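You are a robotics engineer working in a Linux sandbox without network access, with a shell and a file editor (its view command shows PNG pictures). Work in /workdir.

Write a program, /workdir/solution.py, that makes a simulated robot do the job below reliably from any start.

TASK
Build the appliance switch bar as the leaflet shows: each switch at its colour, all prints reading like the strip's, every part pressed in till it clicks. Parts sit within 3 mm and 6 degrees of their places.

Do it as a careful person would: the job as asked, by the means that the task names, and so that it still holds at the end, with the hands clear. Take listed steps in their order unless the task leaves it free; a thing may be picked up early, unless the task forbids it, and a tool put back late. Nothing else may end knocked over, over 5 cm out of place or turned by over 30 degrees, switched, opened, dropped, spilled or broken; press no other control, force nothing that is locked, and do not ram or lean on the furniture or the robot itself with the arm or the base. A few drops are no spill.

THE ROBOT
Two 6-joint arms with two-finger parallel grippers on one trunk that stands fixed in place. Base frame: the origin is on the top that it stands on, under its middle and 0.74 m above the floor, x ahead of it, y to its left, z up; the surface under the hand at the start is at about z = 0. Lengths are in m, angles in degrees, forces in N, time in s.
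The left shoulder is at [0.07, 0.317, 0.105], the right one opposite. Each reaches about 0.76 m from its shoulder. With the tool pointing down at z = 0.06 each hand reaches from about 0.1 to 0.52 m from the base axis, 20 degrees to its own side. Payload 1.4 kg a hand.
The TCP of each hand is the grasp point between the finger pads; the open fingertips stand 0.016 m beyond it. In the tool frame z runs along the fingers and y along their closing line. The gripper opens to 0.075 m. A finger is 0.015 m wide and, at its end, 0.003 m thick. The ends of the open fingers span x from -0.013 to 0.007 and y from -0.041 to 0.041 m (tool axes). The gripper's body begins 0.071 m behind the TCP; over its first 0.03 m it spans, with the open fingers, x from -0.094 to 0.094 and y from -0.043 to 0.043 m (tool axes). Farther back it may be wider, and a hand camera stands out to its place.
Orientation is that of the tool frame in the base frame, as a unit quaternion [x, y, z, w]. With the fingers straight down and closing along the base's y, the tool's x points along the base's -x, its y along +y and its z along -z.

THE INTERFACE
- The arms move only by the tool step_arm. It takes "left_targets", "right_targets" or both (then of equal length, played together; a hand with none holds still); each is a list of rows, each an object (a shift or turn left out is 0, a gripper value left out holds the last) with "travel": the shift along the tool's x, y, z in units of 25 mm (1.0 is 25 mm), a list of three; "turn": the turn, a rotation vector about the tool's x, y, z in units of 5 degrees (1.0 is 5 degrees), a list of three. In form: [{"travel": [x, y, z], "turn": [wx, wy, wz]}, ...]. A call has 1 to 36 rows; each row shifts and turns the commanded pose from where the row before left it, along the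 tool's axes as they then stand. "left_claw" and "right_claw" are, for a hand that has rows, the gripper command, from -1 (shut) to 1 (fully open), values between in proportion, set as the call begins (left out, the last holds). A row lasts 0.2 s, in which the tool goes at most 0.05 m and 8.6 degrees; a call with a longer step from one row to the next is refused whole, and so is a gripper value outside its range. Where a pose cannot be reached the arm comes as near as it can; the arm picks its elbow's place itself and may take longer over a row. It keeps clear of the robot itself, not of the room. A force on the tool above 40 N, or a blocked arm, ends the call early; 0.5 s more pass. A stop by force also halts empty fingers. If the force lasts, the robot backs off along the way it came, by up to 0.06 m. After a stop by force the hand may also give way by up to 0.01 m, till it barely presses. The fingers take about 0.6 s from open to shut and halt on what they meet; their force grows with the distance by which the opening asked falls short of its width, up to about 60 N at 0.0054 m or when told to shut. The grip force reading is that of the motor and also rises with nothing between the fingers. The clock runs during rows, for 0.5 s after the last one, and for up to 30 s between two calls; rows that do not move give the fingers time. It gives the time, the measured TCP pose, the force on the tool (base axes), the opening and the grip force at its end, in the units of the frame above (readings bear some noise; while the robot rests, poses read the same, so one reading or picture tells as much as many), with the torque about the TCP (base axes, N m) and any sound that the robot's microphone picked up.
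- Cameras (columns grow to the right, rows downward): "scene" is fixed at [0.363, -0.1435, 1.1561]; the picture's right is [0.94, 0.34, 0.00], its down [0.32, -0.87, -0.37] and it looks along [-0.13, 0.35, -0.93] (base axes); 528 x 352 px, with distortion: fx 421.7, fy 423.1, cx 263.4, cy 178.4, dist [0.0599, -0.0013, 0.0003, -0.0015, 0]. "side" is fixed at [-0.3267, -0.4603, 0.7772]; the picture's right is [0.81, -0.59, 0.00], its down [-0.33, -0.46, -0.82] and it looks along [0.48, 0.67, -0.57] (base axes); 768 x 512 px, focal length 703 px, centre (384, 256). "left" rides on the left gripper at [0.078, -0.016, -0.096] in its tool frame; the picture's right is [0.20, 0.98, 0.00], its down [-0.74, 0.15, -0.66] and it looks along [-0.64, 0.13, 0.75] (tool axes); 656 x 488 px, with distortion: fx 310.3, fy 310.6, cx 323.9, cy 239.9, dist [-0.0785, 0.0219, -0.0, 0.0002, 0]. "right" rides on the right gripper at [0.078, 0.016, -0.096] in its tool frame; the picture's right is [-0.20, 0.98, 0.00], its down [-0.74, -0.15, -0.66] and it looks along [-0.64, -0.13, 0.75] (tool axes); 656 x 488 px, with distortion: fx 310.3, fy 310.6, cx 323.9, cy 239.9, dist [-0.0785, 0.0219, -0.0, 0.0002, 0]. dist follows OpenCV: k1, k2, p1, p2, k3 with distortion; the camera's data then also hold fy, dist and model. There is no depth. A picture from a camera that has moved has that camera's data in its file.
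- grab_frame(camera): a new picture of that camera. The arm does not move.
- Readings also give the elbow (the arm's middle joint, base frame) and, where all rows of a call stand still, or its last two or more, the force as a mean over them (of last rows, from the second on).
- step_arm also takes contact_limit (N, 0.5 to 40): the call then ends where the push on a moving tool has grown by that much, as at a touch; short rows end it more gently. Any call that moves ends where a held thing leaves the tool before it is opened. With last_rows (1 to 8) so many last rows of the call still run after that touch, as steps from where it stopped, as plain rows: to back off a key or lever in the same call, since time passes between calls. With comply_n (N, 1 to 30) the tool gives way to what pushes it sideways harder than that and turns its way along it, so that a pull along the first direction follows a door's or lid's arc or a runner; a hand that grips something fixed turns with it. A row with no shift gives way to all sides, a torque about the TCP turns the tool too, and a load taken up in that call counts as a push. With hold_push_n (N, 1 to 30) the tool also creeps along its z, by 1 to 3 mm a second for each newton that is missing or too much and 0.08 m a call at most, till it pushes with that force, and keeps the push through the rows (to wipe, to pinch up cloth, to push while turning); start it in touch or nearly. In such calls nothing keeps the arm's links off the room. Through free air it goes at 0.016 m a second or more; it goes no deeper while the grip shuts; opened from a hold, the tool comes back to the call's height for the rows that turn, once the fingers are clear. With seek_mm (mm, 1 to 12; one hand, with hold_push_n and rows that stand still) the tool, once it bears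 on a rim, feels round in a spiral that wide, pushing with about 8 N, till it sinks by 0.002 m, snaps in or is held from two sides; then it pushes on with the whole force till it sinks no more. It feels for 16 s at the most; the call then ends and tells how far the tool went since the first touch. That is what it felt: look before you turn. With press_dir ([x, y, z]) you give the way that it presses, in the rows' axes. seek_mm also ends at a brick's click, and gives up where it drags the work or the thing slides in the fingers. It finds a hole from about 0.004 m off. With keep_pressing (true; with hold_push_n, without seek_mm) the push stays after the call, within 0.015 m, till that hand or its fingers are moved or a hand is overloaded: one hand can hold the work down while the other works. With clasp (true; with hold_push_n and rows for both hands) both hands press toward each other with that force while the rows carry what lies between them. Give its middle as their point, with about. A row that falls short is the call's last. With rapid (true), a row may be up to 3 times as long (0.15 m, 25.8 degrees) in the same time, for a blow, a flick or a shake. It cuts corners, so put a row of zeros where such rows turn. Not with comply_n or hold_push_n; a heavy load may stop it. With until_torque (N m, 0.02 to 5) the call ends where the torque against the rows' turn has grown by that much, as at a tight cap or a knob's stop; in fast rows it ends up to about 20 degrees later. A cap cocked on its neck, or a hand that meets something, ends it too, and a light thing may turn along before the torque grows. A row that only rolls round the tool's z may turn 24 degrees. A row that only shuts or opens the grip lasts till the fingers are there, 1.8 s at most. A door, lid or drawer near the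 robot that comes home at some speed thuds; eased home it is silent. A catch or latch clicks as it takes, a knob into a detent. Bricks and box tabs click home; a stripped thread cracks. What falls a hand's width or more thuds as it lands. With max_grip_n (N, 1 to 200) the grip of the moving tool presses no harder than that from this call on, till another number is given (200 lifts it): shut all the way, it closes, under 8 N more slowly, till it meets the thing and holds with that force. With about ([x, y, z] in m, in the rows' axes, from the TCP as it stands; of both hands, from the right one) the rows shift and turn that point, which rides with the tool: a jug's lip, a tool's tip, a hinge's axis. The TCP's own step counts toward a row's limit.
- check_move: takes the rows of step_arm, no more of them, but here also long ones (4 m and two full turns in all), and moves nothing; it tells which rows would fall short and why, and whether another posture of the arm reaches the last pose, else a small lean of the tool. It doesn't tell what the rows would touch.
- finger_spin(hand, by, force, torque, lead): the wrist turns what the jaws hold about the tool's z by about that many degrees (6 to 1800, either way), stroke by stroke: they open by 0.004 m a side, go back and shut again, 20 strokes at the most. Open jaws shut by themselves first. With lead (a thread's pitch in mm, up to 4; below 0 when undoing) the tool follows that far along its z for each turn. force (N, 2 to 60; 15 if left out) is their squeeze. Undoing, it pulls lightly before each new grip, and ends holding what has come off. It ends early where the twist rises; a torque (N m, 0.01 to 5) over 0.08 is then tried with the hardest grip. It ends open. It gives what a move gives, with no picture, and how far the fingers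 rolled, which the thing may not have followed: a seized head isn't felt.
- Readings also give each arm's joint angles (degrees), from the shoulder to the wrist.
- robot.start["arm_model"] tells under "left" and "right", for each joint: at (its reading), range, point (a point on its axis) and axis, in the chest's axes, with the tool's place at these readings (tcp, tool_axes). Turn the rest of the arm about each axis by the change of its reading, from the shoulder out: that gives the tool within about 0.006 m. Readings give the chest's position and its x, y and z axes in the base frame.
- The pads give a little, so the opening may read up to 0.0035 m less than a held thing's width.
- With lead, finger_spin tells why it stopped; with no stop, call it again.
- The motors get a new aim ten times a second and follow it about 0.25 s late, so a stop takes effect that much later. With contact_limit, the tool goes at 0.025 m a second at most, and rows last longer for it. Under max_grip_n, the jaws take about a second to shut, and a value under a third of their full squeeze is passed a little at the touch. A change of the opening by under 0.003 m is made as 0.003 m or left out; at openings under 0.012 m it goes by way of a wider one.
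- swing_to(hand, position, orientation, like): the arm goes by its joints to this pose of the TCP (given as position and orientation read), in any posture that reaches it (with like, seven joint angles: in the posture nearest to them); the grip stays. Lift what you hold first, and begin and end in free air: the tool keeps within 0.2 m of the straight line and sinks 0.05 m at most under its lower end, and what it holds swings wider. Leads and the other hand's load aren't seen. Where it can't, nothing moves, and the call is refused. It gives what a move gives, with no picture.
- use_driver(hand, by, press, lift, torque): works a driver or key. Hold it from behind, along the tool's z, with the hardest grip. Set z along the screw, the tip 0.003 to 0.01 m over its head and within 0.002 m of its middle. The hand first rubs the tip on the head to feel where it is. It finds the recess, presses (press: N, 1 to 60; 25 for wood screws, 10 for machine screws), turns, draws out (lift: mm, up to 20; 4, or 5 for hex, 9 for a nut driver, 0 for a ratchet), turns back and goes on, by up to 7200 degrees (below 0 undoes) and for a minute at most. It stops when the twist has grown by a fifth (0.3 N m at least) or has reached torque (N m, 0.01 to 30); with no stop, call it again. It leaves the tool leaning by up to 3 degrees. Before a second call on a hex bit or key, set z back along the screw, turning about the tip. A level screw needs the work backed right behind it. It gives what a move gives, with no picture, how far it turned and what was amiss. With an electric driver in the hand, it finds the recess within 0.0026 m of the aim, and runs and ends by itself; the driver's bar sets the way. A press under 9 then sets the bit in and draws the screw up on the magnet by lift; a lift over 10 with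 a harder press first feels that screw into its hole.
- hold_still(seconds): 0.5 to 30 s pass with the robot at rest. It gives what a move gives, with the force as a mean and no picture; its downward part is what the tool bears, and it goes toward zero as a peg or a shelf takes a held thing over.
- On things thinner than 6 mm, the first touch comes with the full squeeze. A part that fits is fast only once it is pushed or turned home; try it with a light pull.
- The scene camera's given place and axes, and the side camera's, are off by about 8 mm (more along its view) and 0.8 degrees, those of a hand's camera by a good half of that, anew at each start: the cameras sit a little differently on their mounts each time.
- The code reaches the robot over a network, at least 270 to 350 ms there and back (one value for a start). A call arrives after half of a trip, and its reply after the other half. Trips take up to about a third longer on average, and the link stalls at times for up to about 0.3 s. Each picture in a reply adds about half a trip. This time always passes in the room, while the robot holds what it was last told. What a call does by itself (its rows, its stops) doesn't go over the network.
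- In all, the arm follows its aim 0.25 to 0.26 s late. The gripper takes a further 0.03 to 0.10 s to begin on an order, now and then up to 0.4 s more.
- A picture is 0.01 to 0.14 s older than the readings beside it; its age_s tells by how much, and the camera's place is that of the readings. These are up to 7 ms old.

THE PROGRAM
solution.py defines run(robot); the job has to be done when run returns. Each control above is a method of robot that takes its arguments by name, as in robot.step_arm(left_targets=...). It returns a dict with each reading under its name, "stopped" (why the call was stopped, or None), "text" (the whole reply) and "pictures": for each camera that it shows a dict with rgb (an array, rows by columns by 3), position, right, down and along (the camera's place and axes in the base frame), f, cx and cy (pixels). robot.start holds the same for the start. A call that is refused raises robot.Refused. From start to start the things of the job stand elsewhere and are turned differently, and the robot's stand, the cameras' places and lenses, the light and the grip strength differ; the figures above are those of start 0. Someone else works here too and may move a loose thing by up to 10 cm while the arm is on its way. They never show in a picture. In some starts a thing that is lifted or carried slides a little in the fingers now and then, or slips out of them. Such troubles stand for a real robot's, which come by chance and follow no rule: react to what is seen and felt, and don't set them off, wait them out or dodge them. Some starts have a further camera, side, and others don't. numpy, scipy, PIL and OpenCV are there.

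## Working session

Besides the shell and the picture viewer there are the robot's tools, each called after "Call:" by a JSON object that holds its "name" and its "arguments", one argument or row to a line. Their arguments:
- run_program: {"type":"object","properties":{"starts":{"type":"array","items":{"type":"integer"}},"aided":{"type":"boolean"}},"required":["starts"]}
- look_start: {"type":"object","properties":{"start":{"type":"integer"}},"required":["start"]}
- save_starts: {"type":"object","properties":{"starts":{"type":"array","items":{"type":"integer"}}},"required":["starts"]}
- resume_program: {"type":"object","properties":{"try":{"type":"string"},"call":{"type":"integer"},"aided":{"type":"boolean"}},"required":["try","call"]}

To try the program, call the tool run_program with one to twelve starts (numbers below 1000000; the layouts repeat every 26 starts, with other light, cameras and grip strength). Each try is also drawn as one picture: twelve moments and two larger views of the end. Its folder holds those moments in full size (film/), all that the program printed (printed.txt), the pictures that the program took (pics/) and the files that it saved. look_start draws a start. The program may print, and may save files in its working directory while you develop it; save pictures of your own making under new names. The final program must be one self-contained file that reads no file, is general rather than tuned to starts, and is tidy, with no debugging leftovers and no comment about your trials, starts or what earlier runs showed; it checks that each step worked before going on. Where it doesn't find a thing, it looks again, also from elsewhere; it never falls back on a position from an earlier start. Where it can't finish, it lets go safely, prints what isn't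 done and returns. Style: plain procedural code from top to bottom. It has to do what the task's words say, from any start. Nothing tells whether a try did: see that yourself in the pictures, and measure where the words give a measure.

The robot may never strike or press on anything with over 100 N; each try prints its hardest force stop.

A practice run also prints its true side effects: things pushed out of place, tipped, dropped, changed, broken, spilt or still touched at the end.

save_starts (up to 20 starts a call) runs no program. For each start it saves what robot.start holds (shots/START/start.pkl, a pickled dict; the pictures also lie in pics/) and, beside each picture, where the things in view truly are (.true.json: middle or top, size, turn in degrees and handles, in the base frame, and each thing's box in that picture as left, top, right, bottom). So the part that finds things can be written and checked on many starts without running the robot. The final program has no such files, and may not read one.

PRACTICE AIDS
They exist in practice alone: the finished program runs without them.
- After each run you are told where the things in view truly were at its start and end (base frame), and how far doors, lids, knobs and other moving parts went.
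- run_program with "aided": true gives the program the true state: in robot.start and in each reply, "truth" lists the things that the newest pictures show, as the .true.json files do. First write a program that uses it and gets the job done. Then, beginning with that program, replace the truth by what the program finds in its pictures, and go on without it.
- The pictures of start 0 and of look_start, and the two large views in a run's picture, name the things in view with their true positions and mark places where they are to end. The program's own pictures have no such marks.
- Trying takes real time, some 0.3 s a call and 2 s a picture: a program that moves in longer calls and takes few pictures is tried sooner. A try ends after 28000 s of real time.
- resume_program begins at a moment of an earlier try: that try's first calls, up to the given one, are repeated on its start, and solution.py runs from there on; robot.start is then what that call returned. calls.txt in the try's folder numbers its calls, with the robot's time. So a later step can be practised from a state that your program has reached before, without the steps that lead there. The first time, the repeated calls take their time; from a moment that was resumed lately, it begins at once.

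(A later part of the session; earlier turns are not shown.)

View /workdir/v/a.png

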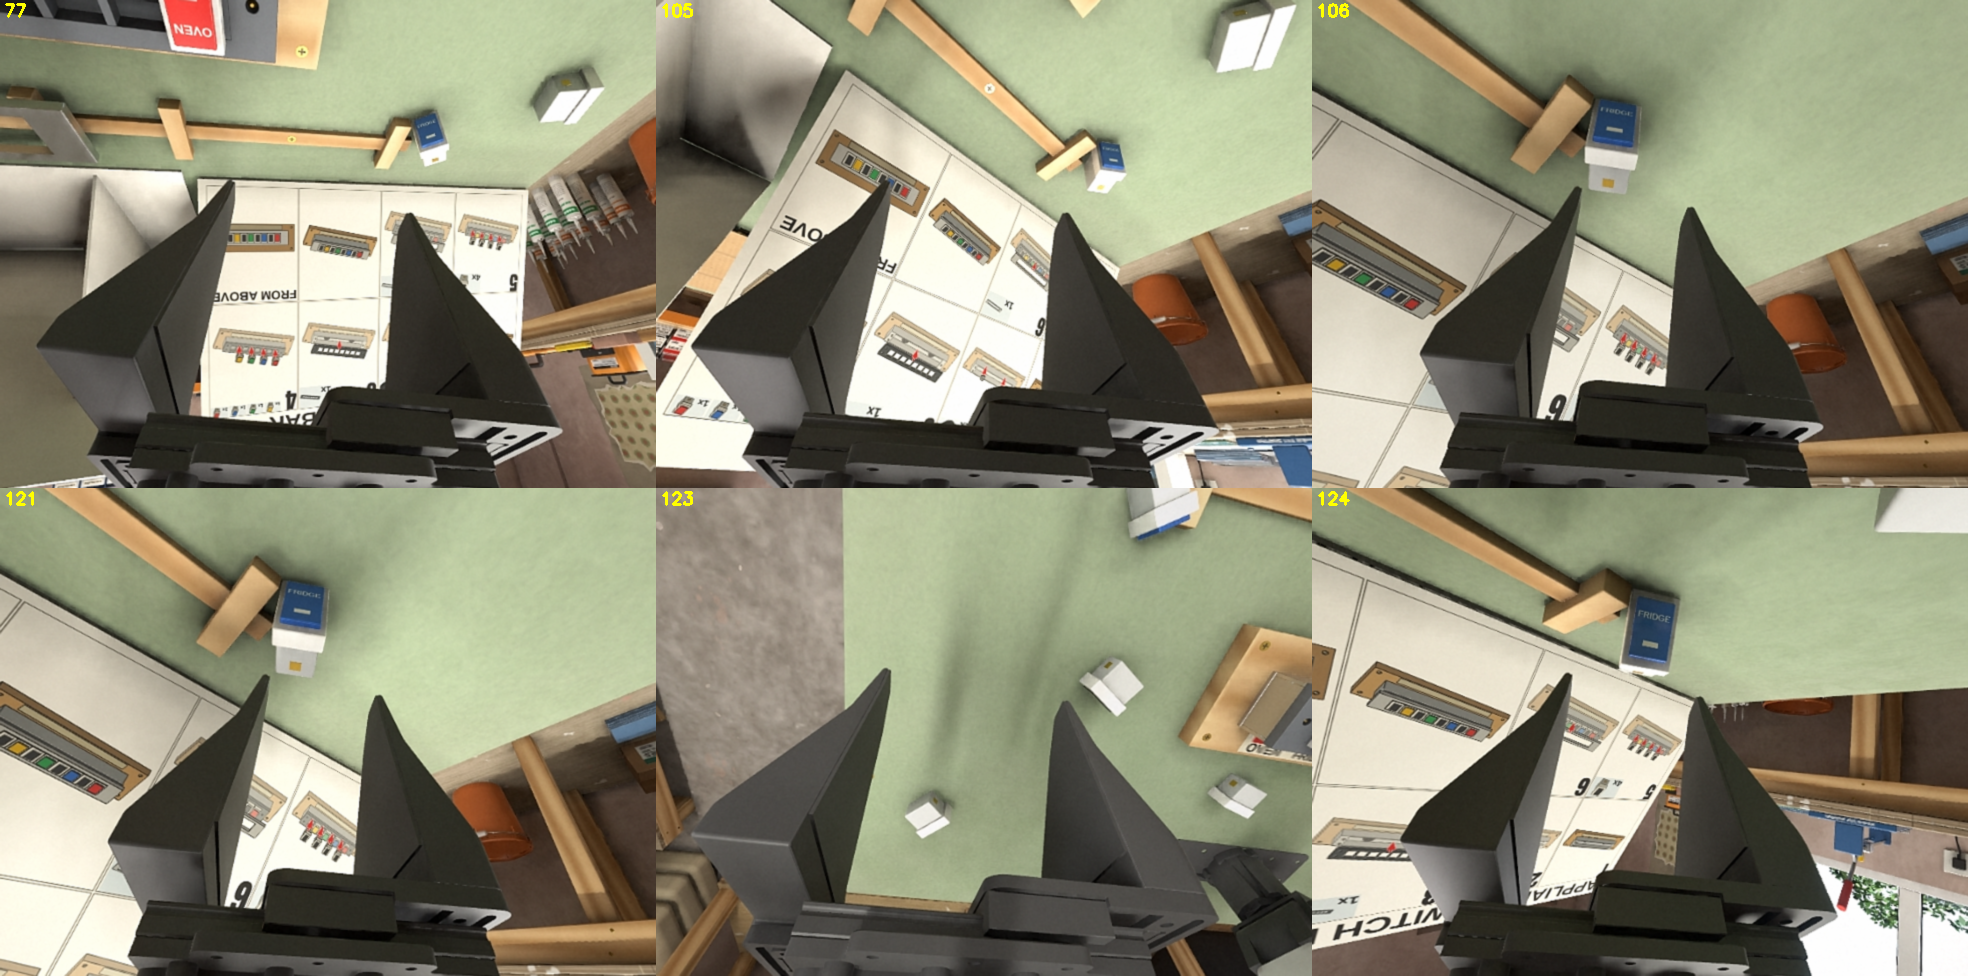

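```bash
cd /workdir; ls; wc -l src/*; cat src/4_search.py
```

```text
__pycache__
_e.py
_final.py
_rs.py
a1.py
a2.py
a3.py
a4.py
a5.py
c1.py
c2.py
c3.py
c4.py
cal.pkl
chk.py
d1.py
d2.py
d3.py
d4.py
d5.py
d6.py
d7.py
d8.py
dev.py
dev_c3.py
dr.py
droptab.pkl
dv.py
e1.py
e2.py
e3.py
e4.py
e5.py
e6.py
e7.py
ed.py
ef.py
en.py
faces.pkl
fin.py
fing.pkl
fn.sh
g1.py
g10.py
g11.py
g2.py
g3.py
g4.py
g5.py
g6.py
g7.py
g8.py
g9.py
k1.py
kin0.py
lg.sh
lint.py
m1.py
m10.py
m11.py
m2.py
m3.py
m4.py
m4.txt
m5.py
m6.py
m7.py
m8.py
m9.py
mem.py
mk.sh
modfit.pkl
mont.py
mp.py
o0.txt
o1.txt
o2.txt
p1.py
p2.py
p3.py
p4.py
pg.py
pics
pv.py
pz.py
q.py
q1.py
q2.py
q3.py
ref2.pkl
refused.pkl
rf.py
rf2.py
rs.py
runs
scan2.pkl
seed.py
selfb.pkl
shots
sm.py
solution.py
src
src_020
src_029
src_034
src_036
src_038
src_042
src_047
start0
t1.py
t10.py
t11.py
t12.py
t13.py
t14.py
t15.py
t16.py
t17.py
t18.py
t19.py
t2.py
t20.py
t21.py
t22.py
t23.py
t24.py
t25.py
t26.py
t27.py
t28.py
t29.py
t3.py
t30.py
t31.py
t32.py
t33.py
t34.py
t35.py
t36.py
t37.py
t38.py
t39.py
t4.py
t40.py
t41.py
t42.py
t43.py
t44.py
t45.py
t46.py
t47.py
t48.py
t5.py
t6.py
t7.py
t8.py
t9.py
tr.py
v
why.py
x1.py
x10.py
x11.py
x12.py
x2.py
x3.py
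x4.py
x5.py
x6.py
x7.py
x8.py
x9.py
  250 src/1_geometry.py
  385 src/2_arm.py
  554 src/3_vision.py
  157 src/4_search.py
  209 src/5_planning.py
  260 src/6_handling.py
  171 src/7_job.py
 1986 total


# ---------------------------------------------------------------- looking round

def park(hand):
    """Folds the arm where it is, then swings it aside."""
    anchor(hand)
    follow(hand, [np.r_[hand.aim[0], FOLDED[1:5], hand.aim[5]], hand.aside])


def make_room_for(hand):
    other = job.hands["right" if hand.name == "left" else "left"]
    if np.abs(other.q - other.aside).max() > 5:
        travel(other, other.aside)


def reach_any(hand, postures):
    """Goes to the first of some postures that there is a clear way to."""
    for q in postures[:4]:
        try:
            travel(hand, q, 75)
            return True
        except Trouble:
            continue
    return False


def viewpoints(hand, target, ranges, margin=20):
    """Clear postures from which the hand's camera sees a point, the nearest first."""
    angle, tilt, reach = lattice(np.arange(0, 360, 15), (-25, -12, 0, 12, 25), ranges).T
    sight = np.outer(reach, (-0.33, 0.05 * hand.side, 0.94)) + hand.mount[:3, 3]
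    q = joints_for(hand, shift(*target) @ turn("z", angle) @ turn("y", tilt) @ DOWN @ shift(*-sight.T))
    q = q[slack(q) > 1]
    if len(q):
        planes = faces(surroundings(hand))
        q = q[clearance(hand, q, planes, 75, load_points(hand)) > margin]
        eyes = (tool_at(hand, q) @ hand.mount)[:, :3, 3]
        q = q[[not hidden(planes, [np.add(target, (0, 0, 20))], eye)[0] for eye in eyes]]
    return q[np.argsort(norm((q - hand.q) * EFFORT, axis=1))]


def view_from(hand, q):
    """The view that the hand's camera would have in a posture, without its picture."""
    tool = tool_at(hand, q)
    return Record(camera=tool @ hand.mount, lens=hand.lens, size=hand.size, screens=carry(tool, gripper_solids(75)))


def find_bar():
    """Finds the bar roughly, and with that where the arms stand in its frame."""
    hand = job.hands["left"]
    for swing in (None, -10, -45, 25):
        if swing is None:
            view = make_view(take_picture("scene"))
        else:
            follow(hand, [np.array([swing, -25, 115, 85, 0, 0.0])])
            view = make_view(take_picture("left"), hand.read @ hand.mount)
        result = search_bar(view)
        if result is not None and result.score > 0.4:
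            heading = np.degrees(np.arctan2(result.pose[1, 0], result.pose[0, 0]))
            level = shift(*result.pose[:2, 3], 0) @ turn("z", heading)
            for each in job.hands.values():
                each.stand, each.errors, each.doubt = inv(level) @ each.foot, 0 * ERROR_SIZES, np.diag(ERROR_SIZES ** 2)
                # The tool itself is nearly where it is read, whatever the joints' offsets.
                q = np.array([0, 15, 100, 65, 0, 0.0])
                learn(each, q, tool_at(each, q), np.diag(np.square([14, 14, 5, 30, 30, 30])))
            if calibrate_arm(hand):
                return
    raise Trouble("the bar was not found")


def calibrate_arm(hand):
    """Looks at the bar from unlike postures."""
    make_room_for(hand)
    nearest = np.clip(hand.stand[0, 3], -70, 100)
    tried, sights = [], 0
    for attempt in range(10):
        target = (nearest + (job.random.uniform(-50, 50) if attempt else 0), 0, 40)
        q = viewpoints(hand, target, (190, 230) if attempt < 5 else (190, 240, 290), 25 if sights else 45 - 2 * attempt)
        if len(q):
            novelty = np.min([norm(q - old, axis=1) for old in tried], 0) if tried else -norm(q[:, 4:], axis=1)
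            reach_any(hand, q[np.argsort(0.2 * norm(q - hand.q, axis=1) - np.minimum(novelty, 70))])
            tried.append(hand.q)
            sights += look(hand).placed
            hand.calibrated = sights >= 2
        if sights == 4:
            break
    hand.usable = hand.calibrated
    return hand.calibrated


def call_on(hand):
    """Readies an arm for work."""
    make_room_for(hand)
    if not hand.calibrated and not calibrate_arm(hand):
        raise Trouble("the %s arm can't see the bar" % hand.name)


def explore(found, around=None, fallen=None):
    """Looks over the bench, or the part of it round a place, till found() holds.
    Failing that, the pictures are searched for a part of the fallen kind in any pose."""
    cells = lattice(np.arange(BENCH[0] + 20, BENCH[1] - 40, 30), np.arange(BENCH[2] + 50, BENCH[3] - 20, 30), [20])
    if around is not None:
        cells = cells[norm(cells[:, :2] - around[:2], axis=1) < 130]
    cells[distance(BAR.planes, cells) < 8, 2] = 62
    for hand in job.hands.values():
        cells = cells[distance(faces(arm_solids(hand, hand.q)[:5]), cells) > 8]
    views = []
    for hand, reach in zip(job.hands.values(), (570, 520)):
        for _ in range(20):
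            mine = norm(cells[:, :2] - hand.stand[:2, 3], axis=1) < reach
            if found() or not mine.any():
                break
            if not hand.calibrated and not calibrate_arm(hand):
                break
            make_room_for(hand)
            first = np.argmin(np.where(mine, norm(cells - tool_at(hand, hand.q)[:3, 3], axis=1), np.inf))
            target = cells[mine & (norm(cells - cells[first], axis=1) < 150)].mean(0)
            choices = viewpoints(hand, target, (240, 280))[:60]
            if not len(choices):
                choices = viewpoints(hand, cells[first], (180, 240, 300))[:60]
            gains = [in_plain_sight(view_from(hand, q), cells).sum() for q in choices]
            if reach_any(hand, choices[np.argsort(-np.divide(gains, 150 + norm((choices - hand.q) * EFFORT, axis=1)))]):
                view = look(hand)
                notice(view)
                view.edge_maps.clear()
                views.append(view)
                seen = in_plain_sight(view, cells) & ~hidden(faces([*BAR.solids, *LEAFLETS]), cells, view.camera[:3, 3])
            else:
                seen = np.zeros(len(cells), bool)
            cells = cells[~seen & ((np.arange(len(cells)) != first) | (seen.sum() > 3))]
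    if views and fallen in (*MODULES, "grommet") and not found():
        fits = []
        for view in views:
            fits += [(view, part) for part in search_fallen(view, fallen, screens_for(view)) if is_new(part)]
            view.edge_maps.clear()
        if fits:
            view, part = max(fits, key=lambda pair: pair[1].score)
            adopt(view, [part])
        dbg('  FALLEN', fallen, found() and (job.parts[-1].pose[:3, 3], job.parts[-1].pose[2, :3], job.parts[-1].score))
    return found()


def get_ready(robot):
    job.robot, job.reading = robot, robot.start
    for name in ("left", "right"):
        set_up_hand(name)
    take_reading(robot.start)
    for hand in job.hands.values():
        view = make_view(robot.start["pictures"][hand.name])
        hand.lens, hand.size = view.lens, view.size
        known = calibrate_mount(hand, view)
        park(hand)
        if not known:
            calibrate_mount(hand, make_view(take_picture(hand.name)))
    find_bar()
    # The frames are looked for on the rack first. Like every part, they are taken only where they are then seen.
    job.parts += [new_part(kind, pose, 0) for kind, pose in RACK_PLACES.items()]
```

```bash
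cd /workdir; cat src/7_job.py
```

```text
# ---------------------------------------------------------------- the job

def next_part(seats):
    """The handiest loose part for one of the open seats, and that seat's index."""
    held = [hand.held for hand in job.hands.values() if hand.held is not None]
    pairs = []
    for part in held or job.parts:
        for index, (kind, seat) in enumerate(seats):
            if not part.fitted and (part.kind == kind or part.kind == "module" and kind in MODULES):
                bother = 250 * part.failures - 500 * (part.pose[2, 2] > 0.9) + 800 * (part.kind != kind)
                pairs.append((norm((part.pose - seat)[:3, 3]) + bother, index, part))
    if pairs:
        return min(pairs, key=lambda pair: pair[0])[1:]
    return (0, held[0]) if held else None


def find_part(seats):
    """Like next_part, but looks round while a part is missing, and doubts first the unsure colours and then all."""
    kind = seats[0][0]

    def nothing_to_seek():
        all_known = kind in MODULES and sum(part.kind in MODULES for part in job.parts) >= len(SLOTS)
        return all_known or next_part(seats) is not None

    for doubted in (LEGIBLE - 1, LEGIBLE, 0):
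        explore(nothing_to_seek, fallen=kind)
        if next_part(seats) is not None:
            break
        for part in job.parts:
            if part.kind in MODULES and not part.fitted and part.evidence <= doubted:
                part.kind, part.evidence = "module", LEGIBLE - 1
    return next_part(seats)


def recover(hand):
    """After trouble: rises clear and, if the part has left the fingers, looks for it."""
    for _ in range(3):
        try:
            set_fingers(hand, 0 if hand.held else hand.width)
            place = tool_at(hand, hand.q)[:3, 3]
            if hand.held is None or not is_empty(hand):
                return rise(hand)
            forget(hand.held)
            hand.held, kind, count = None, hand.held.kind, len(job.parts)
            rise(hand)
            set_fingers(hand, 75)
            notice(look(hand))
            return any(explore(lambda: len(job.parts) > count, around, kind) for around in (place, None))
        except Trouble as trouble:
            dbg('TROUBLE in recovery', trouble)
            continue


def take(part, plan):
    """Picks the part up or, where that keeps failing, moves it to where it is easier."""
    hand, grasp = choose_grasp(part, plan)
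    part.misses += 1
    if part.misses > (1 if hand is None else 4) and part.kind not in FRAMES and (hand is None or part.misses % 2):
        shove(part)
    elif hand is None:
        dbg('NOGRASP', part.kind, part.pose[:3, 3], part.failures)
        part.failures += 1
    else:
        dbg('PICK', part.kind, 'at', part.pose[:3, 3], hand.name, 'cost', grasp.cost, 'from', -grasp.tool[:3, 2], 'x', grasp.tool[:3, 0])
        pick_up(hand, part, grasp)


def bring(hand, plan, kind):
    """Brings the held part to its seat, or else to where it can be taken better."""
    part = hand.held
    is_right = part.kind == kind and (kind not in MODULES or part.evidence == LEGIBLE)
    place = choose_place(hand, plan, is_right and hand.tries < 2)
    if place is None:
        dbg('PUT BACK')
        part.failures += 1
        return put_back(hand)
    pose = plan.poses[place]
    dbg('PLACE', part.kind, pose[:3, 3], pose[2, :3], plan.is_seat[place], part.evidence)
    if not plan.is_seat[place]:
        return set_down(hand, pose)
    insert(hand, pose)
    if not has_clicked() and is_in_seat(hand, part, pose):
        for along in (0, 70, -70) if part.kind in FRAMES else (0, 0):
            if not has_clicked():
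                press(part, pose, along)
        # A frame looks alike from both sides, but clicks only one way up.
        part.upside_down = part.kind in FRAMES and not has_clicked()
    if not has_clicked():
        raise Trouble("the part did not click")
    part.pose, part.fitted = pose, True
    job.clicks = count_fitted()


def fill(seats):
    """Fits a part to each of the seats, given as (kind, pose), and takes those off the list."""
    for _ in range(20 + 20 * len(seats)):
        part = None
        try:
            found = find_part(seats)
            if found is None:
                break
            index, part = found
            kind, seat = seats[index]
            plan = make_plan(part, seat)
            if all(hand.held is None for hand in job.hands.values()):
                take(part, plan)
            for hand in job.hands.values():
                if hand.held is part:
                    bring(hand, plan, kind)
        except Trouble as trouble:
            dbg('TROUBLE', trouble)
            if part is not None:
                part.failures += 1
            for hand in job.hands.values():
                if hand.held is not None or np.abs(hand.q - hand.aside).max() > 5:
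                    recover(hand)
        if part is not None and part.fitted:
            del seats[index]
        elif part is not None and part.failures > 6 and all(hand.held is None for hand in job.hands.values()):
            forget(part)
        if not seats:
            return
    raise Trouble("no %s could be fitted" % seats[0][0])


def switch_slots():
    """The slot of each colour, as the strip shows."""
    hand = job.hands["left"]
    for x in (-60, 60, 0, -90, 90, None):
        votes = np.array([[seen.count(colour) for seen in job.strip] for colour in COLOURS])
        slots = votes.argmax(1)
        if len(set(slots)) == len(COLOURS) and (votes.max(1) > 2 * (votes.sum(1) - votes.max(1)) + 1).all():
            return slots
        if x is not None and reach_any(hand, job.random.permutation(viewpoints(hand, (x, -42, 18), (170, 210))[:30])):
            look(hand)
    raise Trouble("the strip could not be read")


def leave():
    """Sets down whatever is still held and takes the hands clear."""
    for hand in job.hands.values():
        for _ in range(4):
            try:
                if hand.held is not None:
                    put_back(hand)
                if np.abs(hand.q - hand.aside).max() > 5:
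                    rise(hand)
                    travel(hand, hand.aside, 75)
            except Trouble:
                recover(hand)


def run(robot):
    to_do = ["grommets", "grid frame", "switches", "fuses", "face plate"]
    try:
        get_ready(robot)
        explore(lambda: len(job.parts) >= 12)
        slots, top = switch_slots(), BOX_TOP + 8.8
        dbg(slots, [''.join(v[0] for v in votes) for votes in job.strip]); _parts()
        for seats in ([("grommet", shift(x, 0, FLOOR)) for x in (-60, 60)],
                      [("grid", shift(0, 0, BOX_TOP + 0.6))],
                      [(colour, shift(SLOTS[slot], 0, top)) for colour, slot in zip(COLOURS, slots)],
                      [("fuse", shift(x, 0, top)) for x in np.delete(SLOTS, slots)],
                      [("plate", shift(0, 0, top))]):
            fill(seats)
            del to_do[0]
    except Trouble as trouble:
        print("Not done, as %s: %s." % (trouble, ", ".join(to_do)))
    leave()
```

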